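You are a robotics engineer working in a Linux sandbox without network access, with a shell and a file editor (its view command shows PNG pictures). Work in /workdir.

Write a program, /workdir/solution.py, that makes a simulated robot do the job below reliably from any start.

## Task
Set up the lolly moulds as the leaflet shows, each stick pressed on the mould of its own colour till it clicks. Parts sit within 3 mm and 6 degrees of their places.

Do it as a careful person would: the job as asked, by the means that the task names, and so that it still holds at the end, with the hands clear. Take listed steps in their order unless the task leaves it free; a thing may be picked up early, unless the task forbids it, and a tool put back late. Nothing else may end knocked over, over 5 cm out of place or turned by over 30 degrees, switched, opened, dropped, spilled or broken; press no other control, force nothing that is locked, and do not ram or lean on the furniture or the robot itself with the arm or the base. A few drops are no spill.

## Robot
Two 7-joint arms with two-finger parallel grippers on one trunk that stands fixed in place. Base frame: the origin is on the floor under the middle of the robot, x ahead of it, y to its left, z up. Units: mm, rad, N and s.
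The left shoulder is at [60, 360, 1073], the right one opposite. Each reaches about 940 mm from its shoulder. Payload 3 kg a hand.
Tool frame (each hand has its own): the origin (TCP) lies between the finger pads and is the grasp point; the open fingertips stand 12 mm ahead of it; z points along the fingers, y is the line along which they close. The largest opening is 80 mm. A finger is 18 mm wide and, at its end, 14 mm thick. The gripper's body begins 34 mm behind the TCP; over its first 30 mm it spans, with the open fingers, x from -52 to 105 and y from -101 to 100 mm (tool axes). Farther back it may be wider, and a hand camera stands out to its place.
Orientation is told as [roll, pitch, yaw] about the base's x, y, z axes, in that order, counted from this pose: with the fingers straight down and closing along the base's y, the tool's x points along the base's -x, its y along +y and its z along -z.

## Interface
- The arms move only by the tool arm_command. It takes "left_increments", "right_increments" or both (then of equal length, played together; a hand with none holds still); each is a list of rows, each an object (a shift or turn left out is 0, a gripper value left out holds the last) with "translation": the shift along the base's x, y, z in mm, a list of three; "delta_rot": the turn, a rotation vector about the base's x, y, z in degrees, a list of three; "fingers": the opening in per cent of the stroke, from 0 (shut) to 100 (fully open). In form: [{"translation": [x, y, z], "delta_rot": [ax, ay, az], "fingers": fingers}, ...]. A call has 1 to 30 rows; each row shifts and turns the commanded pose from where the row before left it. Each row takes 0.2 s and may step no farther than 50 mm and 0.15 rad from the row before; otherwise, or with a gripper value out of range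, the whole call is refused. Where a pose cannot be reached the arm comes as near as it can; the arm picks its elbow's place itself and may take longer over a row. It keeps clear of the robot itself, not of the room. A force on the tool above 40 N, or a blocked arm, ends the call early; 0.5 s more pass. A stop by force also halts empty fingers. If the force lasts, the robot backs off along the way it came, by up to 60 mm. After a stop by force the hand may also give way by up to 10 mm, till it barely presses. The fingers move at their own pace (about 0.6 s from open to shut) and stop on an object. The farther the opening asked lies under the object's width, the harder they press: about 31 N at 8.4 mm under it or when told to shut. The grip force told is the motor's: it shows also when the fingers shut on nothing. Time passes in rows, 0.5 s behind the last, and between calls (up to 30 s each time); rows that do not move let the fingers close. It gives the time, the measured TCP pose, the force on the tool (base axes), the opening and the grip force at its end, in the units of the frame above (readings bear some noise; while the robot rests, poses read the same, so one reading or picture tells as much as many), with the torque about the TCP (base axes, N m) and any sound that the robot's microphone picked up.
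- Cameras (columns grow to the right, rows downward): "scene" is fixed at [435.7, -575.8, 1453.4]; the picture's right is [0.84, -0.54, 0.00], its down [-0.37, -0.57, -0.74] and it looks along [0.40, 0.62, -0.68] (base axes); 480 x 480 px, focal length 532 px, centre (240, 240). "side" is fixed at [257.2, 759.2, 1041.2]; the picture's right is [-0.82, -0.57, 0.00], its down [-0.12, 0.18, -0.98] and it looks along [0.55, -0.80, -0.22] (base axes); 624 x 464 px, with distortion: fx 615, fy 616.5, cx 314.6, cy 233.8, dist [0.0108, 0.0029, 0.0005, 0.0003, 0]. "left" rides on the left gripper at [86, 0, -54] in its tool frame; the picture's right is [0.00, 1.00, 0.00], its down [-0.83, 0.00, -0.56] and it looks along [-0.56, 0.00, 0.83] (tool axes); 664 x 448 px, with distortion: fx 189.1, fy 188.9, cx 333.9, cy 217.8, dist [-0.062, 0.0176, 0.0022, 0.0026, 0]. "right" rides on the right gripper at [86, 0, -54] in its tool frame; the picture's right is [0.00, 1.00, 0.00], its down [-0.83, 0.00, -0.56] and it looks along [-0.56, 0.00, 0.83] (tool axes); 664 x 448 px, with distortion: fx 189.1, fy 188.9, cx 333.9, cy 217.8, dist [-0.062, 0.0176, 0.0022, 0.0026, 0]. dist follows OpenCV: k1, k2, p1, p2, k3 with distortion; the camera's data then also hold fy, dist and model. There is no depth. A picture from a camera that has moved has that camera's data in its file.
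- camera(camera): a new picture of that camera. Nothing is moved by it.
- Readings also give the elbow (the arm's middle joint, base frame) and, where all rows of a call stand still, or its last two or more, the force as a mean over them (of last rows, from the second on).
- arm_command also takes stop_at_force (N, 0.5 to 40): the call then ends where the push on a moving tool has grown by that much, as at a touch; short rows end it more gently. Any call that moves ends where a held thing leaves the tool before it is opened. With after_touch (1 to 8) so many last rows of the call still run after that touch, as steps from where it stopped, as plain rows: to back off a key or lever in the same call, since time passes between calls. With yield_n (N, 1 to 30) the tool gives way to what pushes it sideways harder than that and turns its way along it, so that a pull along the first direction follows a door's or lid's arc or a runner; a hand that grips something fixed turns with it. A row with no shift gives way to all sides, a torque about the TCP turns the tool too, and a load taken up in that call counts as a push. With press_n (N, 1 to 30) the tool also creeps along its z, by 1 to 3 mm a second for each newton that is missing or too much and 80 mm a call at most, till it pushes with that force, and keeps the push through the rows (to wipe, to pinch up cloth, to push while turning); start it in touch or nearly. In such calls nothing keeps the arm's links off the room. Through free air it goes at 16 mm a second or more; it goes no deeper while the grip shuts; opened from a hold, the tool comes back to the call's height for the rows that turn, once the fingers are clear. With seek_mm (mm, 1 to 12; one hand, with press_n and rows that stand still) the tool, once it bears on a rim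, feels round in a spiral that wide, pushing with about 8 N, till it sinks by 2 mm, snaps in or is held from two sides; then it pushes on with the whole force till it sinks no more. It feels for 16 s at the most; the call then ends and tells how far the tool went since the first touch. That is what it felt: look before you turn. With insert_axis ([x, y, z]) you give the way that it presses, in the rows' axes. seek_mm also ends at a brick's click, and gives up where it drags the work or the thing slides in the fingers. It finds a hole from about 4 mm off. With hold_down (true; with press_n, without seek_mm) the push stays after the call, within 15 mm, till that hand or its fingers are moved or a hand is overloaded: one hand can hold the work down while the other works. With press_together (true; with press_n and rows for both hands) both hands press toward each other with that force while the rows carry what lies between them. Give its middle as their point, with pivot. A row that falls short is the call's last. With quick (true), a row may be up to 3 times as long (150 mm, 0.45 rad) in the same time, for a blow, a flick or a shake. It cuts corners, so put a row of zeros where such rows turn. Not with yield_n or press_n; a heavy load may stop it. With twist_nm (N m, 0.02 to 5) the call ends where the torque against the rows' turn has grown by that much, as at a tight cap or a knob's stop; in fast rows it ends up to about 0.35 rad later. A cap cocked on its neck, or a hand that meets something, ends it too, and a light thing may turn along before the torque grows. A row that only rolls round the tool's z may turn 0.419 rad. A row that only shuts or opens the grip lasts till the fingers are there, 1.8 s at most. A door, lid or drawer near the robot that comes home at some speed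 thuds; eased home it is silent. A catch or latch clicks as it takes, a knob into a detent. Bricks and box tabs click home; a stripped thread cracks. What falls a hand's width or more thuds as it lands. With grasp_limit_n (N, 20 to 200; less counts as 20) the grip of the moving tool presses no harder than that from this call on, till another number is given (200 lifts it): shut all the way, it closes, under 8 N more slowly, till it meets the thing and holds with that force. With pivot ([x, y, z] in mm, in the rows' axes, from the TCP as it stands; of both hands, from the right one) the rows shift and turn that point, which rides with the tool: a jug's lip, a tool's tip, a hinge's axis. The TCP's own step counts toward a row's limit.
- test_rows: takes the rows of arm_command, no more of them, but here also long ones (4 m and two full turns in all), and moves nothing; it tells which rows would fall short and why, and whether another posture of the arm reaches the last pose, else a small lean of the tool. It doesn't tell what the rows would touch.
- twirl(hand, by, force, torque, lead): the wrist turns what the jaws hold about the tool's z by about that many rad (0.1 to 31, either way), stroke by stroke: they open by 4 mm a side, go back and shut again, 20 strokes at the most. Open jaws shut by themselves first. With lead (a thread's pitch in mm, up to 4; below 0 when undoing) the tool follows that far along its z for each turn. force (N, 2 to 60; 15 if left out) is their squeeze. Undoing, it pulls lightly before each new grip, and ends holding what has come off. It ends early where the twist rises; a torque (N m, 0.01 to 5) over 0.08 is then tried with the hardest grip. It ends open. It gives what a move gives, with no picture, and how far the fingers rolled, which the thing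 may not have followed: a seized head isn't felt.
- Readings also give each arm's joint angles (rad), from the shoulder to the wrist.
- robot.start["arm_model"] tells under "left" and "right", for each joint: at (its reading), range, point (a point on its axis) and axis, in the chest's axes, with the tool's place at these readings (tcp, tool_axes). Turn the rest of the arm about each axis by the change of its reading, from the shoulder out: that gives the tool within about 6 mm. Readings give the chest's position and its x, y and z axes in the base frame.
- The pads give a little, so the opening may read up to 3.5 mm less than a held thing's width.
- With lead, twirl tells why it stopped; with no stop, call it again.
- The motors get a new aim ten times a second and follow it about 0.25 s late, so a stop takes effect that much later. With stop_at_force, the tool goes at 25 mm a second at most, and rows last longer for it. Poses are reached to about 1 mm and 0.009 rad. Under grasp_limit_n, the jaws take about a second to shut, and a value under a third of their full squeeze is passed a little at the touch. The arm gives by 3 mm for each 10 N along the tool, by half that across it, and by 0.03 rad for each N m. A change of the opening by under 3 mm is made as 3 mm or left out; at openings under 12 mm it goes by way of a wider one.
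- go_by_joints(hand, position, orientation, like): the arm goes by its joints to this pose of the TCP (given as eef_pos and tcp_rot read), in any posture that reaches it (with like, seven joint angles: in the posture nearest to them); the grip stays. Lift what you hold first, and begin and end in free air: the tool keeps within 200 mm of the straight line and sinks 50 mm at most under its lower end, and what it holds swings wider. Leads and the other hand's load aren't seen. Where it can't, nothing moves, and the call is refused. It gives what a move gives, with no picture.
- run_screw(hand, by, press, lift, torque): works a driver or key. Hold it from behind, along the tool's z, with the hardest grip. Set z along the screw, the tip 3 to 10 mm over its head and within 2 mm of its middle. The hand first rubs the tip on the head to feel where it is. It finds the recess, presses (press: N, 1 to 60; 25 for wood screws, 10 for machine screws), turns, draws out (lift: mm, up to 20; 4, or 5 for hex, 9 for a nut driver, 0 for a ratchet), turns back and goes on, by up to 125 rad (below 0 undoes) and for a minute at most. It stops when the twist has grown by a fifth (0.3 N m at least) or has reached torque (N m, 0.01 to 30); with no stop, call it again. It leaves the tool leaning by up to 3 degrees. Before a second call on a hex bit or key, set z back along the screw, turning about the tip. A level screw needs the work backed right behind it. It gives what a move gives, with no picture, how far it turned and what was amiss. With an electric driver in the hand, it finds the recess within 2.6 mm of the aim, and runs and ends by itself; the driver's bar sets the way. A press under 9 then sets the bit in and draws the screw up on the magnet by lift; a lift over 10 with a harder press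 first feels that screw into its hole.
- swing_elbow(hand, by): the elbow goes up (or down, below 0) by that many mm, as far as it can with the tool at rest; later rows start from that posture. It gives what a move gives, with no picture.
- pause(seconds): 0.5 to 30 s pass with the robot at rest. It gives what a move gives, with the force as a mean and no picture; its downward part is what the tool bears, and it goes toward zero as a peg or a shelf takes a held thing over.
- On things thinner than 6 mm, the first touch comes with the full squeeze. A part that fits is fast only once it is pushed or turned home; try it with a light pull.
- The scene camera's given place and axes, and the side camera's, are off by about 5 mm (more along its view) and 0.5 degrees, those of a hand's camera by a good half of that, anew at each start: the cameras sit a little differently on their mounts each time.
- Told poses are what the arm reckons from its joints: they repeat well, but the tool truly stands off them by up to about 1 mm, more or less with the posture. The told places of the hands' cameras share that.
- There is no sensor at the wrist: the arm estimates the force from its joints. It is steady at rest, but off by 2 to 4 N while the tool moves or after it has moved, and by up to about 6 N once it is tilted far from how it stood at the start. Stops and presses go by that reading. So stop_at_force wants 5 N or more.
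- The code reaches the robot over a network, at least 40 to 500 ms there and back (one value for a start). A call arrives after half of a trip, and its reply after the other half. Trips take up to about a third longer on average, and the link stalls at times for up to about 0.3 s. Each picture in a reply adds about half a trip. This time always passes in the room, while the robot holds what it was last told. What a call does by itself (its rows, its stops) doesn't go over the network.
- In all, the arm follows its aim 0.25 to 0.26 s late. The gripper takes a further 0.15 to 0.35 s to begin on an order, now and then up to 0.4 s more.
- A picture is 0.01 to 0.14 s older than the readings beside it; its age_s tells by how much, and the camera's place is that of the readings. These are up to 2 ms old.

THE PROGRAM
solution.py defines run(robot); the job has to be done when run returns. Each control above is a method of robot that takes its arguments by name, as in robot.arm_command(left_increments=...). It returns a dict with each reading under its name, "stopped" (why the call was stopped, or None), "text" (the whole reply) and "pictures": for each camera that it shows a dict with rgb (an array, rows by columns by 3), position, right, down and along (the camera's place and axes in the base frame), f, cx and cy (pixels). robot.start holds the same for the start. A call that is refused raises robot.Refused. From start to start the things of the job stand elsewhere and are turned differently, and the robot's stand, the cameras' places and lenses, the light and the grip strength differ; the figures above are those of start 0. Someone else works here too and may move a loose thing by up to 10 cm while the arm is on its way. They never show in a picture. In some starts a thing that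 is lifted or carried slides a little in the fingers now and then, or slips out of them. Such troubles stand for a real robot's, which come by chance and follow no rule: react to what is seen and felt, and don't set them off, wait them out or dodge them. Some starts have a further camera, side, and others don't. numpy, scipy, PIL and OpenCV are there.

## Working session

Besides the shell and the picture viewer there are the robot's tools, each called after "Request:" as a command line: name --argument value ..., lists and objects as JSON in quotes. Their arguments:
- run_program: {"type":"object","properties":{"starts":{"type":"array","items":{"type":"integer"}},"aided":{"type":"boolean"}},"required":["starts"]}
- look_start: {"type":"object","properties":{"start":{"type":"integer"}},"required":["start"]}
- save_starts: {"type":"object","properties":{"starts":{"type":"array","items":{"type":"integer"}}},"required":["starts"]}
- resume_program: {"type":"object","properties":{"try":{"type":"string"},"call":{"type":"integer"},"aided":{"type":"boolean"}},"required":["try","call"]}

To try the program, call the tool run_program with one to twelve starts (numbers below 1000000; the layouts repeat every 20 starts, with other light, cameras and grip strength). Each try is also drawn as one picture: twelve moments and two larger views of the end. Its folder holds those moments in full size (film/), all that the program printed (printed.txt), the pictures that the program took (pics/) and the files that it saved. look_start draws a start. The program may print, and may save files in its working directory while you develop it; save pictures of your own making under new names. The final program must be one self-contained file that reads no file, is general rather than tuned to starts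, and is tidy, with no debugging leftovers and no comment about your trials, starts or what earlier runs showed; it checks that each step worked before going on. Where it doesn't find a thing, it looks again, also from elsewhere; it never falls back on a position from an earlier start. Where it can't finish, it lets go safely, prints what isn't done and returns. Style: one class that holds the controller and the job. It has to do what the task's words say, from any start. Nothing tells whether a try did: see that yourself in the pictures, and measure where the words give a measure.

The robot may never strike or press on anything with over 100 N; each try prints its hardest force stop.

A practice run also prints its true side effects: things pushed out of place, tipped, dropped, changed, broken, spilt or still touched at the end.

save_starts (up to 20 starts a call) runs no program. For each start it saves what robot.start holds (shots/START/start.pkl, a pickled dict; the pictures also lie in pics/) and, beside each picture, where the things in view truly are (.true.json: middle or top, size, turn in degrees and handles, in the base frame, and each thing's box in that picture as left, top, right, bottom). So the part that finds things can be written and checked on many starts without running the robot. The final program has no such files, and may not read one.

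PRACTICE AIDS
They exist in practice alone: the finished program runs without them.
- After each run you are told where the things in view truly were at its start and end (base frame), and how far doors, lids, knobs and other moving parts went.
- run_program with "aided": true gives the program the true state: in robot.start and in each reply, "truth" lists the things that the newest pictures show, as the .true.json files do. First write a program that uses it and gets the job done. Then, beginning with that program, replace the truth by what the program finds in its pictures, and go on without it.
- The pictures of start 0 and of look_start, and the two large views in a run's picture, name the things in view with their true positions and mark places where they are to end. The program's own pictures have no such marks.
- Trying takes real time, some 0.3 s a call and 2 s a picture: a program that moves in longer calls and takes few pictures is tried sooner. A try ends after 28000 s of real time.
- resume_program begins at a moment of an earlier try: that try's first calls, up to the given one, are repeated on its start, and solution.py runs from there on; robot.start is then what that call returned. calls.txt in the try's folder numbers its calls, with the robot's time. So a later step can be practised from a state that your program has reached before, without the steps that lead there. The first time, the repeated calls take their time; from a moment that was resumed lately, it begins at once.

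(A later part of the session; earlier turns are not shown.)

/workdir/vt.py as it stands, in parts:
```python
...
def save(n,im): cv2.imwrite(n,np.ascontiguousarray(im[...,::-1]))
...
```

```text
   pic 60 pre yellow lolly stick [714.0, -319.0, 775.0] -90.0 0 [738.0, 813.0]
r go [ 714. -319.  829.] err [ 1.4  0.1 -1.2] [-0.03 -0.29  0.21] F [-1.3, 1.4, 0.9] q4 2.059 t 237.1 w 36.3 0.0
r go [ 714. -319.  799.] err [ 1.5 -0.5 -0.2] [-0.03 -0.29  0.21] F [-0.3, 1.4, 2.1] q4 2.037 t 239.0 w 36.3 0.1
   pic 61 at yellow lolly stick [714.0, -319.0, 775.0] -90.0 0 [738.0, 813.0]
r grip 0 -> 17.8 39.5 F [-0.4, 1.4, 3.1] t 240.6
r go [ 714. -319.  909.] err [ 1.3 -0.3 -0.2] [-0.03 -0.29  0.21] F [-0.4, 0.5, -1.7] q4 2.093 t 242.2 w 17.8 40.4
   pic 62 held yellow lolly stick [713.0, -320.0, 885.0] -89.0 0 [848.0, 923.0]
r go [749.  33. 909.] err [ 1.1  0.1 -1.1] [0.33 0.06 0.26] F [-0.3, -0.6, -1.0] q4 1.45 t 245.2 w 17.8 39.9
r go [749.  33. 878.] err [ 1.3  0.  -0.9] [0.21 0.05 0.1 ] F [1.3, 1.5, -1.1] q4 1.443 t 246.3 w 17.8 39.9
   pic 63 over yellow lolly stick [749.0, 32.0, 854.0] -63.0 0 [816.0, 892.0]
r go [749.  33. 843.] err [ 1.6 -0.5 -0.2] [0.26 0.08 0.12] F [-0.7, 0.0, 1.8] q4 1.424 t 248.6 w 17.8 40.1
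r go [749.  33. 825.] err [1.3 0.2 3. ] [0.21 0.05 0.1 ] F [-1.2, -0.3, 5.6] q4 1.412 t 250.5 w 17.8 39.4
   TEXT ['heard: snap']
r go [749.  33. 819.] err [1.8 0.2 3.6] [0.21 0.05 0.1 ] F [-0.7, -0.4, 8.4] q4 1.405 t 251.6 w 17.8 40.1
PRESS snap [-0.7, -0.4, 8.4] [ 1.8  0.2 -0.4]
r go [749.  33. 823.] err [ 1.6 -0.2 -0.3] [0.26 0.08 0.12] F [0.7, 0.5, 2.7] q4 1.41 t 252.4 w 17.8 40.4
r grip 36 -> 35.9 0.1 F [0.3, 0.5, 2.1] t 253.7
r go [749.  33. 893.] err [ 1.  -0.3 -0.9] [-0.03 -0.15  0.03] F [-0.1, 0.6, -2.4] q4 1.45 t 255.0 w 35.9 0.1
   pic 64 placed yellow lolly stick [750.0, 33.0, 799.0] -64.0 0 [762.0, 837.0]
r go [ 520. -306. 1050.] err [ 1.2  0.1 -0.9] [-0.   -0.11 -0.02] F [-1.1, 0.7, -1.7] q4 2.63 t 258.3 w 35.9 0.1

start 9: the program ran to its end; ended at 318 s after 280 calls; force stops 0; side effects: none; picture: runs/007_start9/film.png
truly, at the start (base frame, mm): holed lolly plate middle [685.0, 313.0, 744.0], turned -90.0 degrees; red lolly mould middle [867.0, 363.0, 763.0], turned -90.0 degrees; yellow lolly mould middle [867.0, 223.0, 763.0], turned -90.0 degrees; green lolly mould middle [797.0, 363.0, 763.0], turned -90.0 degrees; blue lolly mould middle [867.0, 293.0, 763.0], turned -90.0 degrees; orange lolly mould middle [797.0, 293.0, 763.0], turned -90.0 degrees; purple lolly mould middle [797.0, 223.0, 763.0], turned -90.0 degrees; red lolly stick middle [796.0, -247.0, 775.0], turned -90.0 degrees; yellow lolly stick middle [714.0, -319.0, 775.0], turned -90.0 degrees; green lolly stick middle [796.0, -319.0, 775.0], turned -90.0 degrees; blue lolly stick middle [714.0, -175.0, 775.0], turned -90.0 degrees; orange lolly stick middle [796.0, -175.0, 775.0], turned -90.0 degrees; purple lolly stick middle [714.0, -247.0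, 775.0], turned -90.0 degrees
truly, at the end (base frame, mm): holed lolly plate middle [785.0, 32.0, 780.0], turned -90.0 degrees; red lolly mould middle [749.0, 95.0, 771.0], turned -112.0 degrees; yellow lolly mould middle [749.0, 33.0, 771.0], turned -105.0 degrees; green lolly mould middle [749.0, -30.0, 771.0], turned -119.0 degrees; blue lolly mould middle [820.0, 95.0, 771.0], turned -102.0 degrees; orange lolly mould middle [822.0, 33.0, 771.0], turned -108.0 degrees; purple lolly mould middle [821.0, -31.0, 771.0], turned -105.0 degrees; red lolly stick middle [749.0, 95.0, 799.0], turned -66.0 degrees; yellow lolly stick middle [749.0, 33.0, 800.0], turned -64.0 degrees; green lolly stick middle [749.0, -30.0, 799.0], turned -69.0 degrees; blue lolly stick middle [820.0, 95.0, 800.0], turned -64.0 degrees; orange lolly stick middle [822.0, 33.0, 800.0], turned -78.0 degrees; purple lolly stick middle [821.0, -31.0, 799.0], turned -78.0 degrees
9] [ 0.7  0.3 -0.2]
r go [749.  33. 823.] err [0.7 0.3 0. ] [-0.19  0.02  0.06] F [-0.8, -0.7, 1.8] q4 1.41 t 290.2 w 17.9 40.7
r grip 36 -> 35.9 0.0 F [-0.7, -1.1, 0.8] t 291.3
r go [749.  33. 893.] err [ 0.3 -0.2 -0.6] [-0.16 -0.16 -0.02] F [0.4, -1.3, -0.4] q4 1.456 t 292.3 w 35.9 0.0
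   pic 71 placed yellow lolly stick [749.0, 33.0, 800.0] -64.0 0 [762.0, 837.0]
== red lolly stick
r go [749.  33. 893.] err [ 0.6  0.  -0.2] [-0.16 -0.16 -0.02] F [-0.3, -1.0, 0.4] q4 1.452 t 293.1 w 35.9 0.0
r go [ 776. -247.  880.] err [-0.1  0.5 -0.2] [ 0.04 -0.28  0.07] F [-2.2, 0.7, 1.2] q4 1.803 t 295.3 w 35.9 0.0
r go [ 776. -247.  869.] err [ 0.4 -0.4 -0.2] [-0.17 -0.26 -0.01] F [-1.3, -0.7, 0.0] q4 1.798 t 296.1 w 35.9 0.1
   pic 72 pre red lolly stick [796.0, -247.0, 775.0] -90.0 0 [738.0, 813.0]
r go [ 796. -247.  829.] err [0.6 0.1 1. ] [-0.11 -0.31  0.12] F [-1.4, -0.7, 1.1] q4 1.684 t 297.2 w 35.9 0.0
r go [ 796. -247.  799.] err [0.5 0.1 0. ] [-0.17 -0.26 -0.01] F [-1.9, -0.7, 1.2] q4 1.658 t 298.9 w 35.9 0.1
   pic 73 at red lolly stick [796.0, -247.0, 775.0] -90.0 0 [738.0, 813.0]
r grip 0 -> 17.8 41.3 F [-1.8, -0.5, 1.3] t 300.2
r go [ 796. -247.  909.] err [-0.1  0.  -0.7] [-0.17 -0.26 -0.01] F [-0.4, 0.1, 0.2] q4 1.716 t 301.8 w 17.8 41.1
   pic 74 held red lolly stick [796.0, -247.0, 885.0] -90.0 0 [848.0, 923.0]
r go [749.  96. 909.] err [ 1.4 -1.1  0.7] [ 0.34 -0.12 -0.03] F [0.1, -0.2, 0.6] q4 1.239 t 305.0 w 17.8 40.6
r go [749.  96. 878.] err [ 0.1  0.3 -0.3] [ 0.26 -0.1  -0.05] F [-2.2, -1.1, 0.7] q4 1.232 t 306.7 w 17.8 40.9
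   pic 75 over red lolly stick [749.0, 96.0, 854.0] -66.0 0 [816.0, 892.0]
r go [749.  96. 843.] err [ 0.4 -0.3  1. ] [ 0.29 -0.15 -0.05] F [-0.6, -0.2, 3.1] q4 1.211 t 308.7 w 17.8 40.6
r go [749.  96. 825.] err [1.  0.  4.3] [ 0.29 -0.15 -0.05] F [-2.2, -2.0, 7.5] q4 1.194 t 310.5 w 17.8 41.5
   TEXT ['heard: snap']
r go [749.  96. 819.] err [1.3 0.1 3.8] [ 0.2  -0.21 -0.1 ] F [-0.6, -0.9, 8.5] q4 1.185 t 311.4 w 17.8 40.7
PRESS snap [-0.6, -0.9, 8.5] [ 1.3  0.1 -0.2]
r go [749.  96. 823.] err [ 0.9  0.  -0.1] [ 0.29 -0.15 -0.05] F [0.4, -0.1, 2.4] q4 1.189 t 312.2 w 17.8 40.5
r grip 36 -> 35.8 0.0 F [-0.2, -0.5, 1.3] t 313.4
r go [749.  96. 893.] err [ 0.8  0.1 -0.9] [-0.2   0.01 -0.07] F [0.4, -0.5, -0.1] q4 1.229 t 314.3 w 35.8 0.1
   pic 76 placed red lolly stick [749.0, 95.0, 799.0] -66.0 0 [762.0, 837.0]
r go [ 520. -306. 1050.] err [ 0.4  0.1 -0.9] [ 0.27 -0.11  0.07] F [0.0, 0.4, -0.6] q4 2.634 t 317.6 w 35.8 0.1

start 10: the program ran to its end; ended at 388 s after 275 calls; force stops 0; side effects: none; picture: runs/007_start10/film.png
truly, at the start (base frame, mm): holed lolly plate middle [685.0, 313.0, 744.0], turned -90.0 degrees; red lolly mould middle [867.0, 363.0, 763.0], turned -90.0 degrees; yellow lolly mould middle [867.0, 223.0, 763.0], turned -90.0 degrees; green lolly mould middle [797.0, 363.0, 763.0], turned -90.0 degrees; blue lolly mould middle [867.0, 293.0, 763.0], turned -90.0 degrees; orange lolly mould middle [797.0, 293.0, 763.0], turned -90.0 degrees; purple lolly mould middle [797.0, 223.0, 763.0], turned -90.0 degrees; red lolly stick middle [796.0, -247.0, 775.0], turned -90.0 degrees; yellow lolly stick middle [714.0, -319.0, 775.0], turned -90.0 degrees; green lolly stick middle [796.0, -319.0, 775.0], turned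 -90.0 degrees; blue lolly stick middle [714.0, -175.0, 775.0], turned -90.0 degrees; orange lolly stick middle [796.0, -175.0, 775.0], turned -90.0 degrees; purple lolly stick middle [714.0, -247.0, 775.0], turned -90.0 degrees; lolly board middle [755.0, 43.0, 750.0], turned -90.0 degrees; lolly stand middle [777.0, 33.0, 755.0], turned -90.0 degrees
truly, at the end (base frame, mm): holed lolly plate middle [785.0, 32.0, 780.0], turned -90.0 degrees; red lolly mould middle [748.0, 96.0, 771.0], turned -101.0 degrees; yellow lolly mould middle [749.0, 32.0, 771.0], turned -105.0 degrees; green lolly mould middle [749.0, -30.0, 771.0], turned -120.0 degrees; blue lolly mould middle [821.0, 95.0, 771.0], turned -105.0 degrees; orange lolly mould middle [822.0, 33.0, 771.0], turned -108.0 degrees; purple lolly mould middle [821.0, -31.0, 771.0], turned -106.0 degrees; red lolly stick middle [748.0, 96.0, 800.0], turned -72.0 degrees; yellow lolly stick middle [749.0, 32.0, 800.0], turned -65.0 degrees; green lolly stick middle [749.0, -30.0, 800.0], turned -69.0 degrees; blue lolly stick middle [821.0, 95.0, 800.0], turned -66.0 degrees; orange lolly stick middle [822.0, 33.0, 799.0], turned -77.0 degrees; purple lolly stick middle [821.0, -31.0, 799.0], turned -78.0 degrees
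 355.0 w 17.9 35.1
PRESS snap [0.4, 0.6, 6.9] [1.1 1.  0.1]
r go [749.  33. 823.] err [1.1 0.6 0.3] [ 0.27 -0.05  0.27] F [1.6, 1.8, 0.4] q4 1.412 t 356.0 w 17.9 35.1
r grip 36 -> 35.9 0.1 F [1.1, 1.9, -0.7] t 357.2
r go [749.  33. 893.] err [ 0.   0.6 -0.3] [ 0.18 -0.1   0.23] F [-0.3, 1.8, -0.2] q4 1.456 t 358.4 w 35.9 0.1
   pic 70 placed yellow lolly stick [749.0, 32.0, 800.0] -65.0 0 [762.0, 837.0]
== red lolly stick
r go [749.  33. 893.] err [ 0.1  0.5 -0.4] [ 0.18 -0.1   0.23] F [-0.5, 1.7, 0.0] q4 1.454 t 359.8 w 35.9 0.0
r go [ 776. -247.  880.] err [0.  1.2 0.5] [ 0.02 -0.11  0.47] F [1.3, 1.7, -0.5] q4 1.801 t 362.2 w 35.9 0.1
r go [ 776. -247.  869.] err [0.5 0.9 0.1] [-0.09 -0.13  0.43] F [0.4, 1.8, 1.9] q4 1.794 t 363.2 w 35.9 0.0
   pic 71 pre red lolly stick [796.0, -247.0, 775.0] -90.0 0 [738.0, 813.0]
r go [ 796. -247.  829.] err [0.9 0.5 0.4] [-0.1  -0.02  0.43] F [0.9, 1.0, 1.7] q4 1.679 t 364.9 w 35.9 0.0
r go [ 796. -247.  799.] err [0.5 1.3 0.1] [-0.09 -0.13  0.43] F [1.7, 0.8, 1.1] q4 1.655 t 366.9 w 35.9 0.0
   pic 72 at red lolly stick [796.0, -247.0, 775.0] -90.0 0 [738.0, 813.0]
r grip 0 -> 17.7 35.4 F [1.4, 1.3, 1.2] t 368.7
r go [ 796. -247.  909.] err [ 0.5  0.5 -0.2] [-0.1  -0.02 -0.09] F [2.5, 1.9, 0.2] q4 1.71 t 370.5 w 17.7 35.2
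   pic 73 held red lolly stick [796.0, -247.0, 885.0] -91.0 0 [848.0, 923.0]
r go [749.  96. 909.] err [ 1.2  0.8 -0.3] [ 0.3  -0.08  0.08] F [1.4, 0.1, 0.6] q4 1.229 t 373.5 w 17.7 34.8
r go [749.  96. 878.] err [1.  1.1 0.1] [ 0.38 -0.09 -0.01] F [0.8, 2.5, -0.7] q4 1.223 t 374.8 w 17.7 34.4
   pic 74 over red lolly stick [750.0, 97.0, 854.0] -66.0 1 [817.0, 892.0]
r go [749.  96. 843.] err [ 1.1  1.2 -0.5] [ 0.38 -0.09 -0.01] F [0.9, 2.2, -0.4] q4 1.201 t 377.4 w 17.7 35.0
r go [749.  96. 825.] err [1.  0.6 0.1] [ 0.27 -0.03 -0.03] F [1.4, 0.3, 1.7] q4 1.187 t 379.4 w 17.5 35.1
   TEXT ['heard: snap']
r go [749.  96. 819.] err [1.3 1.  4.6] [ 0.4  -0.22  0.08] F [0.0, -0.2, 7.5] q4 1.182 t 380.6 w 17.5 34.7
PRESS snap [0.0, -0.2, 7.5] [1.3 1.  0.6]
r go [749.  96. 823.] err [0.9 0.7 0.5] [ 0.46 -0.11  0.01] F [0.9, 0.4, 3.3] q4 1.185 t 381.6 w 17.4 35.0
r grip 36 -> 36.3 0.1 F [0.6, 0.1, 1.9] t 383.0
r go [749.  96. 893.] err [ 0.3  1.3 -0.9] [ 0.   -0.    0.11] F [1.2, 1.6, -0.2] q4 1.229 t 384.2 w 36.4 0.0
   pic 75 placed red lolly stick [748.0, 96.0, 800.0] -72.0 0 [762.0, 837.0]
r go [ 520. -306. 1050.] err [ 0.9  0.4 -0.1] [ 0.32 -0.28  0.1 ] F [0.2, 1.3, 0.7] q4 2.632 t 388.1 w 36.4 0.1

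start 11: the program ran to its end; ended at 360 s after 278 calls; force stops 0; side effects: none; picture: runs/007_start11/film.png
truly, at the start (base frame, mm): holed lolly plate middle [685.0, 313.0, 744.0], turned -90.0 degrees; red lolly mould middle [867.0, 363.0, 763.0], turned -90.0 degrees; yellow lolly mould middle [867.0, 223.0, 763.0], turned -90.0 degrees; green lolly mould middle [797.0, 363.0, 763.0], turned -90.0 degrees; blue lolly mould middle [867.0, 293.0, 763.0], turned -90.0 degrees; orange lolly mould middle [797.0, 293.0, 763.0], turned -90.0 degrees; purple lolly mould middle [797.0, 223.0, 763.0], turned -90.0 degrees; red lolly stick middle [796.0, -247.0, 775.0], turned -90.0 degrees; yellow lolly stick middle [714.0, -319.0, 775.0], turned -90.0 degrees; green lolly stick middle [796.0, -319.0, 775.0], turned -90.0 degrees; blue lolly stick middle [714.0, -175.0, 775.0], turned -90.0 degrees; orange lolly stick middle [796.0, -175.0, 775.0], turned -90.0 degrees; purple lolly stick middle [714.0, -247.0, 775.0], turned -90.0 degrees; fridge door middle [463.0, 894.0, 933.0], turned to 0.0 degrees (shut 0.0, open 120.0); lolly board middle [755.0, 43.0, 750.0], turned -90.0 degrees; lolly stand middle [777.0, 33.0, 755.0], turned -90.0 degrees
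truly, at the end (base frame, mm): holed lolly plate middle [785.0, 33.0, 780.0], turned -90.0 degrees; red lolly mould middle [750.0, 97.0, 771.0], turned -111.0 degrees; yellow lolly mould middle [749.0, 33.0, 771.0], turned -105.0 degrees; green lolly mould middle [749.0, -29.0, 771.0], turned -120.0 degrees; blue lolly mould middle [820.0, 96.0, 771.0], turned -102.0 degrees; orange lolly mould middle [822.0, 33.0, 771.0], turned -107.0 degrees; purple lolly mould middle [821.0, -31.0, 771.0], turned -106.0 degrees; red lolly stick middle [749.0, 96.0, 800.0], turned -66.0 degrees; yellow lolly stick middle [749.0, 33.0, 799.0], turned -65.0 degrees; green lolly stick middle [749.0, -29.0, 800.0], turned -69.0 degrees; blue lolly stick middle [820.0, 96.0, 799.0], turned -67.0 degrees; orange lolly stick middle [822.0, 33.0, 799.0], turned -78.0 degrees; purple lolly stick middle [821.0, -31.0, 800.0], turned -82.0 degrees
truly, parts that move: fridge door turns from 0 (shut) to 120 (open) degrees: 0 at the start, 0 to 0 on the way, 0 at the end
p [-0.5, -1.9, 8.7] [ 0.4  0.3 -0.2]
r go [749.  33. 823.] err [ 0.4  0.3 -0.1] [ 0.07  0.3  -0.3 ] F [0.7, -1.0, 2.0] q4 1.41 t 328.7 w 17.9 45.4
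r grip 36 -> 35.9 0.0 F [0.2, -0.9, 1.3] t 330.0
r go [749.  33. 893.] err [ 0.5  0.3 -0.7] [-0.    0.33 -0.32] F [1.6, 2.2, -0.3] q4 1.447 t 331.1 w 35.9 0.1
   pic 71 placed yellow lolly stick [749.0, 33.0, 799.0] -65.0 0 [762.0, 837.0]
== red lolly stick
r go [749.  33. 893.] err [ 0.5  0.3 -0.6] [ 0.07  0.3  -0.3 ] F [1.4, 1.6, 0.0] q4 1.447 t 332.3 w 35.9 0.0
r go [ 776. -247.  880.] err [ 0.2  1.4 -0.6] [ 0.11  0.01 -0.  ] F [-0.8, -0.2, 1.5] q4 1.798 t 335.3 w 35.9 0.1
r go [ 776. -247.  869.] err [ 0.5  0.8 -0.6] [ 0.11  0.01 -0.  ] F [-1.7, 1.2, 2.4] q4 1.794 t 336.9 w 35.9 0.1
   pic 72 pre red lolly stick [796.0, -247.0, 775.0] -90.0 0 [738.0, 813.0]
r go [ 796. -247.  829.] err [ 0.7 -0.2  0.3] [ 0.11  0.01 -0.  ] F [0.7, -1.9, 0.7] q4 1.679 t 338.3 w 35.9 0.1
r go [ 796. -247.  799.] err [ 0.4  0.9 -0.1] [ 0.11  0.01 -0.  ] F [-0.7, 0.6, 2.0] q4 1.655 t 340.2 w 35.9 0.0
   pic 73 at red lolly stick [796.0, -247.0, 775.0] -90.0 0 [738.0, 813.0]
r grip 0 -> 17.8 44.7 F [-1.1, 0.3, 2.2] t 342.0
r go [ 796. -247.  909.] err [-0.2  0.4 -0.5] [ 0.09  0.13 -0.  ] F [-0.7, 1.4, 0.3] q4 1.712 t 343.6 w 17.8 44.4
   pic 74 held red lolly stick [796.0, -247.0, 885.0] -90.0 0 [848.0, 923.0]
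r go [749.  96. 909.] err [0.7 0.6 0.2] [ 0.09  0.06 -0.25] F [0.8, 0.9, 0.2] q4 1.232 t 346.4 w 17.8 45.1
r go [749.  96. 878.] err [0.7 0.2 0. ] [ 0.18  0.12 -0.32] F [0.0, 1.3, 1.1] q4 1.225 t 347.6 w 17.8 45.1
   pic 75 over red lolly stick [750.0, 96.0, 855.0] -66.0 0 [817.0, 892.0]
r go [749.  96. 843.] err [ 0.3  0.8 -0.2] [ 0.17  0.04 -0.23] F [-0.7, -1.6, 3.4] q4 1.204 t 350.0 w 17.8 44.9
r go [749.  96. 825.] err [0.5 0.1 4.4] [ 0.13  0.09 -0.23] F [-2.5, -2.5, 8.3] q4 1.192 t 351.9 w 17.8 45.5
   TEXT ['heard: snap']
r go [749.  96. 819.] err [0.6 0.3 4.6] [ 0.13  0.09 -0.23] F [-2.4, -1.4, 8.4] q4 1.183 t 352.9 w 17.8 45.4
PRESS snap [-2.4, -1.4, 8.4] [0.6 0.3 0.6]
r go [749.  96. 823.] err [0.6 0.3 0.5] [ 0.13  0.09 -0.23] F [-0.7, -0.2, 4.1] q4 1.185 t 353.8 w 17.8 44.9
r grip 36 -> 35.6 0.1 F [-0.2, 0.0, 3.7] t 355.1
r go [749.  96. 893.] err [ 0.7 -0.2  0.1] [ 0.13  0.09 -0.23] F [0.9, 0.6, 0.9] q4 1.232 t 356.2 w 35.8 0.0
   pic 76 placed red lolly stick [749.0, 96.0, 800.0] -66.0 1 [762.0, 838.0]
r go [ 520. -306. 1050.] err [ 0.1  1.  -0.2] [ 0.27  0.12 -0.11] F [1.2, 1.1, -0.6] q4 2.63 t 359.8 w 35.8 0.0

start 12: the program ran to its end; ended at 343 s after 295 calls; force stops 1, the hardest at 42 N; side effects: none; picture: runs/007_start12/film.png
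truly, at the start (base frame, mm): holed lolly plate middle [685.0, 313.0, 744.0], turned -90.0 degrees; red lolly mould middle [867.0, 363.0, 763.0], turned -90.0 degrees; yellow lolly mould middle [867.0, 223.0, 763.0], turned -90.0 degrees; green lolly mould middle [797.0, 363.0, 763.0], turned -90.0 degrees; blue lolly mould middle [867.0, 293.0, 763.0], turned -90.0 degrees; orange lolly mould middle [797.0, 293.0, 763.0], turned -90.0 degrees; purple lolly mould middle [797.0, 223.0, 763.0], turned -90.0 degrees; red lolly stick middle [796.0, -247.0, 775.0], turned -90.0 degrees; yellow lolly stick middle [714.0, -319.0, 775.0], turned -90.0 degrees; green lolly stick middle [796.0, -319.0, 775.0], turned -90.0 degrees; blue lolly stick middle [714.0, -175.0, 775.0], turned -90.0 degrees; orange lolly stick middle [796.0, -175.0, 775.0], turned -90.0 degrees; purple lolly stick middle [714.0, -247.0, 775.0], turned -90.0 degrees; lolly stand middle [777.0, 33.0, 755.0], turned -90.0 degrees; lolly board middle [755.0, 43.0, 750.0], turned -90.0 degrees
truly, at the end (base frame, mm): holed lolly plate middle [785.0, 33.0, 780.0], turned -89.0 degrees; red lolly mould middle [749.0, 96.0, 771.0], turned -103.0 degrees; yellow lolly mould middle [748.0, 32.0, 771.0], turned -104.0 degrees; green lolly mould middle [749.0, -30.0, 771.0], turned -122.0 degrees; blue lolly mould middle [819.0, 96.0, 771.0], turned -104.0 degrees; orange lolly mould middle [821.0, 34.0, 771.0], turned -106.0 degrees; purple lolly mould middle [820.0, -29.0, 771.0], turned -107.0 degrees; red lolly stick middle [749.0, 97.0, 801.0], turned -77.0 degrees; yellow lolly stick middle [748.0, 32.0, 801.0], turned -54.0 degrees; green lolly stick middle [755.0, -24.0, 804.0], turned -67.0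 degrees; blue lolly stick middle [819.0, 96.0, 800.0], turned -68.0 degrees; orange lolly stick middle [821.0, 34.0, 800.0], turned -78.0 degrees; purple lolly stick middle [820.0, -29.0, 799.0], turned -80.0 degrees
 err [ 6.8  3.  25.5] [ 1.57 -1.23 -0.02] F [-0.9, -1.0, 2.8] q4 1.22 t 326.9 w 14.1 34.1
   pic 75 over red lolly stick [751.0, 93.0, 856.0] -59.0 6 [816.0, 896.0]
EVENT slid over red lolly stick [ -4.8  -6.  -23.5] {'name': 'red lolly stick', 'centre': [751.0, 93.0, 856.0], 'size': [43.0, 43.0, 75.0], 'yaw': -59.0, 'tilt': 6, 'foot_top_z': [816.0, 896.0]} w 14.1 t 326.9
   TEXT ['stops so far: 1, the hardest at 42 N']
r go [753.8 102.  901.5] err [ 5.9  3.  25.3] [ 1.44 -1.04 -0.02] F [-0.4, -1.1, 2.3] q4 1.166 t 327.8 w 14.1 33.8
   TEXT ['stops so far: 1, the hardest at 42 N']
r go [753.8 102.  866.5] err [ 6.5  3.4 24.7] [ 1.57 -1.23 -0.02] F [-0.7, -1.0, 2.9] q4 1.161 t 329.8 w 14.1 34.0
   TEXT ['stops so far: 1, the hardest at 42 N']
r go [753.8 102.  848.5] err [ 6.9  3.  25.2] [ 1.51 -1.14 -0.02] F [-1.1, 0.0, 3.3] q4 1.148 t 331.6 w 14.1 34.4
   TEXT ['stops so far: 1, the hardest at 42 N']
r go [753.8 102.  842.5] err [ 6.7  3.4 25.3] [ 1.57 -1.23 -0.02] F [-1.2, -1.8, 3.5] q4 1.145 t 332.6 w 14.1 33.9
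   TEXT ['stops so far: 1, the hardest at 42 N']
r go [753.8 102.  836.5] err [ 6.5  3.9 25. ] [ 1.51 -1.14 -0.02] F [-1.0, -1.5, 3.1] q4 1.141 t 333.5 w 14.1 34.0
   TEXT ['stops so far: 1, the hardest at 42 N']
r go [753.8 102.  830.5] err [ 6.4  3.6 25.6] [ 1.51 -1.14 -0.02] F [-0.7, -1.2, 2.3] q4 1.138 t 334.5 w 14.1 34.1
   TEXT ['stops so far: 1, the hardest at 42 N']
r go [753.8 102.  824.5] err [ 6.5  4.4 28.5] [ 1.72 -1.27 -0.09] F [-1.8, -0.1, 7.2] q4 1.133 t 335.5 w 14.1 33.8
   TEXT ['stops so far: 1, the hardest at 42 N', 'stopped in row 2 (right hand): the held thing left the tool; the commanded pose is now the measured one']
r go [753.8 102.  818.5] err [ 7.1  4.1 26. ] [ 1.57 -1.23 -0.02] F [0.2, -0.4, 2.7] q4 1.124 t 336.6 w 0.0 24.2
PRESS None [0.2, -0.4, 2.7] [ 7.1  4.1 -2. ]
   TEXT ['stops so far: 1, the hardest at 42 N']
r go [753.8 102.  846.5] err [ 7.   4.1 19.3] [ 1.51 -1.14 -0.02] F [-0.2, -0.9, 2.6] q4 1.14 t 337.4 w 0.0 24.2
   TEXT ['stops so far: 1, the hardest at 42 N']
r grip 36 -> 35.9 0.0 F [-0.9, -0.5, 2.5] t 338.6
   TEXT ['stops so far: 1, the hardest at 42 N']
r go [753.8 102.  916.5] err [ 6.9  3.1 19.9] [ 1.42 -1.19 -0.07] F [-0.3, -0.9, 1.2] q4 1.159 t 339.6 w 35.9 0.0
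   pic 76 placed red lolly stick [749.0, 97.0, 801.0] -77.0 0 [763.0, 839.0]
   TEXT ['stops so far: 1, the hardest at 42 N']
r go [ 520. -306. 1050.] err [ 6.2  3.8 19.8] [ 0.53 -1.89  0.11] F [-1.0, -0.9, 1.4] q4 2.609 t 342.9 w 35.9 0.1
```

```bash
cd /workdir; for i in 1 2 3 4 5 6 7 8 9 10 11 12; do echo "#### $i"; grep -E "EVENT|left the tool|stopped in row.*(above|block|limit|exceed)" runs/007_start$i/printed.txt | sed -e "s/'name': '[a-z ]*', //; s/'size': \[[0-9., ]*\], //; s/'foot_top_z.*}//; s/; the commanded.*//; s/'//g; s/\.0//g" | cut -c1-170 | head -12; done
```

```text
#### 1
#### 2
EVENT slid held orange lolly mould [-0.6 -0.1 -3. ] {centre: [796, 293, 855], yaw: -89, tilt: 0,  w 37.8 t 88.1
EVENT slid over orange lolly mould [-0.1 -0.1 -3. ] {centre: [820, 33, 818], yaw: -107, tilt: 0,  w 37.8 t 91.2
   TEXT [stopped in row 7 (right hand): the held thing left the tool
EVENT slid over yellow lolly stick [  50.9 -144.4 -100.9] {centre: [801, -112, 753], yaw: 139, tilt: 115,  w 0 t 277.4
EVENT lost yellow lolly stick
EVENT lies {centre: [801, -112, 753], yaw: 139, tilt: 115, 
#### 3
#### 4
   TEXT [stopped in row 8 (left hand): the held thing left the tool
EVENT slid over holed lolly plate [-99.2   4.1 -35.1] {centre: [685, 36, 773], yaw: -90, tilt: 27,  w 0 t 66
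EVENT lost holed lolly plate
EVENT lies {centre: [685, 36, 773], yaw: -90, tilt: 27, 
#### 5
#### 6
EVENT slid held green lolly mould [ 1.7 -1.2  1.4] {centre: [797, 362, 858], yaw: -90, tilt: 1,  w 37.8 t 141.9
EVENT slid held green lolly stick [-0.1  0.1  2.5] {centre: [797, -318, 886], yaw: -90, tilt: 0,  w 17.8 t 288.2
#### 7
   TEXT [stops so far: 1, the hardest at 43 N, stopped in row 2 (right hand): the force on the tool passed its limit at 43 N (the readings are from after the stop)
EVENT slid held yellow lolly stick [ -6.9  -2.4 -15.8] {centre: [711, -314, 888], yaw: -93, tilt: 5,  w 16.6 t 295.4
EVENT slid over yellow lolly stick [ -4.4  -5.5 -16.6] {centre: [749, 35, 856], yaw: -67, tilt: 5,  w 16.6 t 299
EVENT slid held red lolly stick [ -6.8  -3.8 -14.3] {centre: [793, -243, 889], yaw: -111, tilt: 6,  w 14.6 t 322.8
EVENT slid over red lolly stick [ -5.5  -5.9 -16.2] {centre: [748, 97, 857], yaw: -87, tilt: 6,  w 14.6 t 326.4
#### 8
EVENT moved at grasp blue lolly mould [867. 293. 763.] {centre: [780, 313, 763], yaw: -90, tilt: 0, 
EVENT slid held blue lolly mould [ 33.7   5.5 -93. ] {centre: [813, 318, 763], yaw: -52, tilt: 0,  w 0 t 130.1
EVENT lost blue lolly mould
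EVENT lies {centre: [813, 318, 763], yaw: -52, tilt: 0, 
EVENT slid held green lolly mould [ -78.6  246.1 -119.8] {centre: [718, 610, 737], yaw: -13, tilt: 85,  w 0 t 142.9
EVENT lost green lolly mould
EVENT lies {centre: [743, 589, 737], yaw: 136, tilt: 85, 
EVENT slid held red lolly mould [   2.4    0.5 -125.5] {centre: [926, 359, 742], yaw: -101, tilt: 95,  w 0 t 177.3
EVENT lost red lolly mould
EVENT lies {centre: [926, 359, 742], yaw: -101, tilt: 95, 
#### 9
EVENT moved at pre holed lolly plate [685. 313. 744.] {centre: [696, 360, 744], yaw: -90, tilt: 0, 
EVENT moved at pre holed lolly plate [696. 360. 744.] {centre: [699, 376, 744], yaw: -90, tilt: 0, 
#### 10
EVENT slid held blue lolly mould [2.5 0.2 0.9] {centre: [868, 293, 858], yaw: -90, tilt: 0,  w 37.8 t 130.6
EVENT moved at pre red lolly mould [867. 363. 763.] {centre: [855, 288, 763], yaw: -83, tilt: 0, 
#### 11
EVENT moved at grasp holed lolly plate [685. 313. 744.] {centre: [704, 376, 744], yaw: -89, tilt: 0, 
#### 12
EVENT moved at grasp holed lolly plate [685. 313. 744.] {centre: [689, 365, 744], yaw: -90, tilt: 0, 
   TEXT [stops so far: 1, the hardest at 42 N, stopped in row 2 (right hand): the force on the tool passed its limit at 42 N (the readings are from after the stop)
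EVENT slid held yellow lolly stick [ -7.1  -2.2 -22.4] {centre: [713, -318, 887], yaw: -89, tilt: 6,  w 14.8 t 294.5
EVENT slid over yellow lolly stick [ -5.   -4.7 -22.5] {centre: [750, 32, 857], yaw: -63, tilt: 6,  w 14.8 t 298
EVENT slid held red lolly stick [ -7.2  -2.8 -23.5] {centre: [795, -247, 887], yaw: -84, tilt: 6,  w 14.1 t 323.4
EVENT slid over red lolly stick [ -4.8  -6.  -23.5] {centre: [751, 93, 856], yaw: -59, tilt: 6,  w 14.1 t 326.9
   TEXT [stops so far: 1, the hardest at 42 N, stopped in row 2 (right hand): the held thing left the tool
```

```bash
cd /workdir; s(){ sed -e "s/'name': '[a-z ]*', //; s/'size': \[[0-9., ]*\], //; s/; the commanded.*//; s/'//g; s/\.0//g; s/ q4 [0-9.]*//; s/  */ /g" | cut -c1-150; }; grep -B13 -A2 -m1 "passed its limit" runs/007_start7/printed.txt | s; echo; grep -B5 -A1 -m1 "passed its limit" runs/007_start12/printed.txt | s; echo; grep -A17 "== blue lolly mould" runs/007_start8/printed.txt | s; echo;  grep -B4 -m1 "left the tool" runs/007_start2/printed.txt | s;  grep -B4 -A4 "EVENT moved" runs/007_start9/printed.txt | s | head -14;  python3 -c "
from vt import *
ims=[]
for s in (2,4,8):
    L=pickle.load(open(f'runs/007_start{s}/log.pkl','rb'))
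    ims+=[e['pic']['rgb'][20:380,60:604] for e in L if e['tag']=='lost' and e['cam']!='scene'][::2][:3]
L=pickle.load(open(f'runs/007_start10/log.pkl','rb'))
ims.append([e for e in L if e['tag']=='pre'][6]['pic']['rgb'][20:380,60:604])
print(len(ims)); save('v/a.png',np.vstack([np.hstack(ims[:3]),np.hstack(ims[3:6])]))
"
```

```text
r go [ 796. -319. 799.] err [1. 1.5 0. ] [ 0.22 -0.1 -09] F [2.1, -2.1, 0.2] t 266.8 w 36.2 0.1
 pic 61 at green lolly stick [797, -320, 775] -90 0 [738, 813]
r grip 0 -> 17.8 36.1 F [0.9, -1.7, 0.8] t 268.2
r go [ 796. -319. 909.] err [ 1. 1.9 -0.8] [ 0.21 01 -09] F [0.6, -0.6, -2.8] t 270.1 w 17.8 35.9
 pic 62 held green lolly stick [797, -317, 884] -91 0 [847, 922]
r go [749. -30. 909.] err [ 0.9 1.7 -0.9] [ 0.46 -0.1 03] F [1.7, -4.2, -1.5] t 272.6 w 17.8 36.2
r go [749. -30. 878.] err [ 0.9 1.7 -0.4] [ 0.37 -0.27 -03] F [-0.7, -2.2, -2.7] t 273.6 w 17.8 36.5
 pic 63 over green lolly stick [750, -28, 854] -68 0 [816, 892]
r go [749. -30. 843.] err [ 0.8 2.1 -1. ] [ 0.37 -0.27 -03] F [0.7, -3.2, -1.7] t 275.8 w 17.8 35.6
r go [749. -30. 825.] err [1.7 2.1 2.8] [ 0.56 -0.31 03] F [-0.8, -0.7, 3.7] t 277.6 w 17.8 35.9
r go [749. -30. 819.] err [1.9 4.2 8.6] [ 0.97 -0.56 09] F [-2.1, -1.3, 11.2] t 278.6 w 17.8 36.3
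r go [749. -30. 813.] err [ 2.6 5.1 14.2] [ 1.38 -0.93 0.18] F [-1.9, 0, 17.5] t 279.6 w 17.8 35.6
r go [749. -30. 807.] err [ 3.4 6.4 19.7] [ 1.72 -13 0.18] F [3.4, 1.8, 21.6] t 280.6 w 17.8 35.4
 TEXT [stops so far: 1, the hardest at 43 N, stopped in row 2 (right hand): the force on the tool passed its limit at 43 N (the readings are from afte
r go [749. -30. 801.] err [ 5.6 6.7 26.8] [ 1.67 -1.43 09] F [0.6, -2.6, 1.8] t 282.1 w 17.8 36.1
PRESS None [0.6, -2.6, 1.8] [5.6 6.7 4.8]

r go [749. -30. 825.] err [0.9 0.6 3.5] [ 0.32 -0.17 08] F [-1.4, 0.1, 9.4] t 276.5 w 18.1 34.3
r go [749. -30. 819.] err [1.9 2.7 9.2] [ 0.8 -0.57 08] F [-1.1, 1, 17] t 277.5 w 18.1 34.2
r go [749. -30. 813.] err [ 2.8 3.6 14.5] [ 1.14 -0.92 0.15] F [-0.4, 2.2, 22.2] t 278.5 w 18.1 33.7
r go [749. -30. 807.] err [ 4. 3.9 19.9] [ 1.31 -1.28 09] F [-2.1, 1.3, 31.9] t 279.5 w 18.1 34.5
r go [749. -30. 801.] err [ 4.5 3.7 25.8] [ 1.17 -1.35 0.14] F [-2.7, -1.7, 39.9] t 280.4 w 18.1 33.5
 TEXT [stops so far: 1, the hardest at 42 N, stopped in row 2 (right hand): the force on the tool passed its limit at 42 N (the readings are from afte
r go [749. -30. 795.] err [ 6.8 3. 33.6] [ 1.15 -1.67 02] F [-1.7, -1, 7] t 281.4 w 18.1 34.1

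== blue lolly mould
l go [821. 33. 880.] err [-0.3 0. -0.7] [01 0.31 0.2 ] F [1.9, -0.2, -1.2] t 113.8 w 47.5 0.2
l go [847. 293. 880.] err [-0.9 -1.2 -0.8] [-0.47 0.16 -0.16] F [0.7, -1.2, -0.1] t 115.9 w 51.7 0.1
l go [847. 293. 857.] err [ 0.3 -0.2 -0.5] [-0.26 0.14 03] F [0.4, -0.5, 0] t 116.9 w 51.7 0.1
 pic 25 pre blue lolly mould [867, 293, 763] -90 0 [730, 796]
l go [867. 293. 817.] err [-0.6 -0.5 0.7] [-0.25 0.2 03] F [1.1, -0.5, 0.6] t 118.2 w 51.7 0
l go [867. 293. 787.] err [-0.4 -0.2 0.2] [-0.25 0.2 03] F [0.7, 0.3, -0.2] t 120.1 w 51.7 0
 pic 26 at blue lolly mould [780, 313, 763] -90 0 [730, 796]
EVENT moved at grasp blue lolly mould [867. 293. 763.] {centre: [780, 313, 763], yaw: -90, tilt: 0, foot_top_z: [730, 796]}
l go [867. 293. 880.] err [ 0. -0.1 -0.3] [-0.25 0.2 03] F [2, -0.1, -0.5] t 121.7 w 51.7 0
l go [760. 313. 880.] err [-0.9 -1.1 0.6] [-0.29 -0.38 -06] F [1.5, 1.1, -0.8] t 122.9 w 51.7 0
l go [760. 313. 857.] err [-0.7 0. 0.2] [-0.28 -0.15 05] F [0.3, -0.7, 0.1] t 123.8 w 51.7 0
 pic 27 pre blue lolly mould [780, 313, 763] -90 0 [730, 796]
l go [780. 313. 817.] err [ 0. 0.1 -0.3] [-0.28 -09 05] F [1.3, -0.1, 0.1] t 125.1 w 51.7 0
 TEXT ["stopped in row 3 (left hand): the force on the tool changed by as much as was asked
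l go [780. 313. 787.] err [ 0.3 0.2 22.5] [ 0.36 -0.31 0. ] F [0.9, -0.6, 1.7] t 126.8 w 51.7 0.1
 pic 28 at blue lolly mould [780, 313, 763] -90 0 [730, 796]
l grip 0 -> 0 26.6 F [1.8, 0.4, 0.1] t 128.9

 pic 66 at yellow lolly stick [714, -319, 775] -90 0 [738, 813]
r grip 0 -> 17.8 31.9 F [0.8, -0.4, 3.2] t 272.1
r go [ 714. -319. 909.] err [ 0.2 0.8 -0.2] [ 0.38 -09 09] F [1.1, 0.7, 1] t 273.8 w 17.8 31.9
 pic 67 held yellow lolly stick [714, -318, 885] -90 0 [848, 923]
 TEXT [stopped in row 7 (right hand): the held thing left the tool
l go [ 520. 300. 1050.] err [-0.9 -0.6 0.1] [-0. 0.12 09] F [1.1, -0.8, 1.2] t 43.3 w 80 0.1
l go [665. 313. 880.] err [ 0. -1. -0.2] [-0.11 0.28 -07] F [0.7, -1.9, -1.2] t 45.2 w 66 0
l go [665. 313. 820.5] err [ 0.3 -0.3 -0.2] [-05 0.11 -04] F [0.9, 0.3, 0.6] t 46.2 w 66 0
 pic 10 pre holed lolly plate [696, 360, 744] -90 0 [730, 758]
EVENT moved at pre holed lolly plate [685. 313. 744.] {centre: [696, 360, 744], yaw: -90, tilt: 0, foot_top_z: [730, 758]}
l go [665. 313. 880.] err [ 0. -0.9 0.1] [-05 0.23 07] F [0.2, 0.4, -0.9] t 47.4 w 66 0
l go [676. 360. 880.] err [ 0. -1.4 0.6] [-05 0.23 -04] F [0.2, -0.5, -0.3] t 48.4 w 66 0.1
l go [676. 360. 820.5] err [ 0. -0.9 0.2] [-0. 0.17 02] F [0.2, -0.7, 0.8] t 49.3 w 66 0
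 pic 11 pre holed lolly plate [699, 376, 744] -90 0 [730, 758]
EVENT moved at pre holed lolly plate [696. 360. 744.] {centre: [699, 376, 744], yaw: -90, tilt: 0, foot_top_z: [730, 758]}
l go [676. 360. 880.] err [-0.3 -0.6 -0.2] [-0.11 0.17 05] F [0.9, 0.4, -0.3] t 50.4 w 66 0
l go [679. 376. 880.] err [-0.2 -0.6 0.5] [-0.11 0.17 05] F [0.2, -0.5, -0.4] t 51.3 w 66 0.1
l go [679. 376. 820.5] err [ 0.1 -1. 0.4] [-05 0.11 01] F [0.3, -0.3, 0.6] t 52.3 w 66 0.1
 pic 12 pre holed lolly plate [699, 376, 744] -90 0 [730, 758]
6
```

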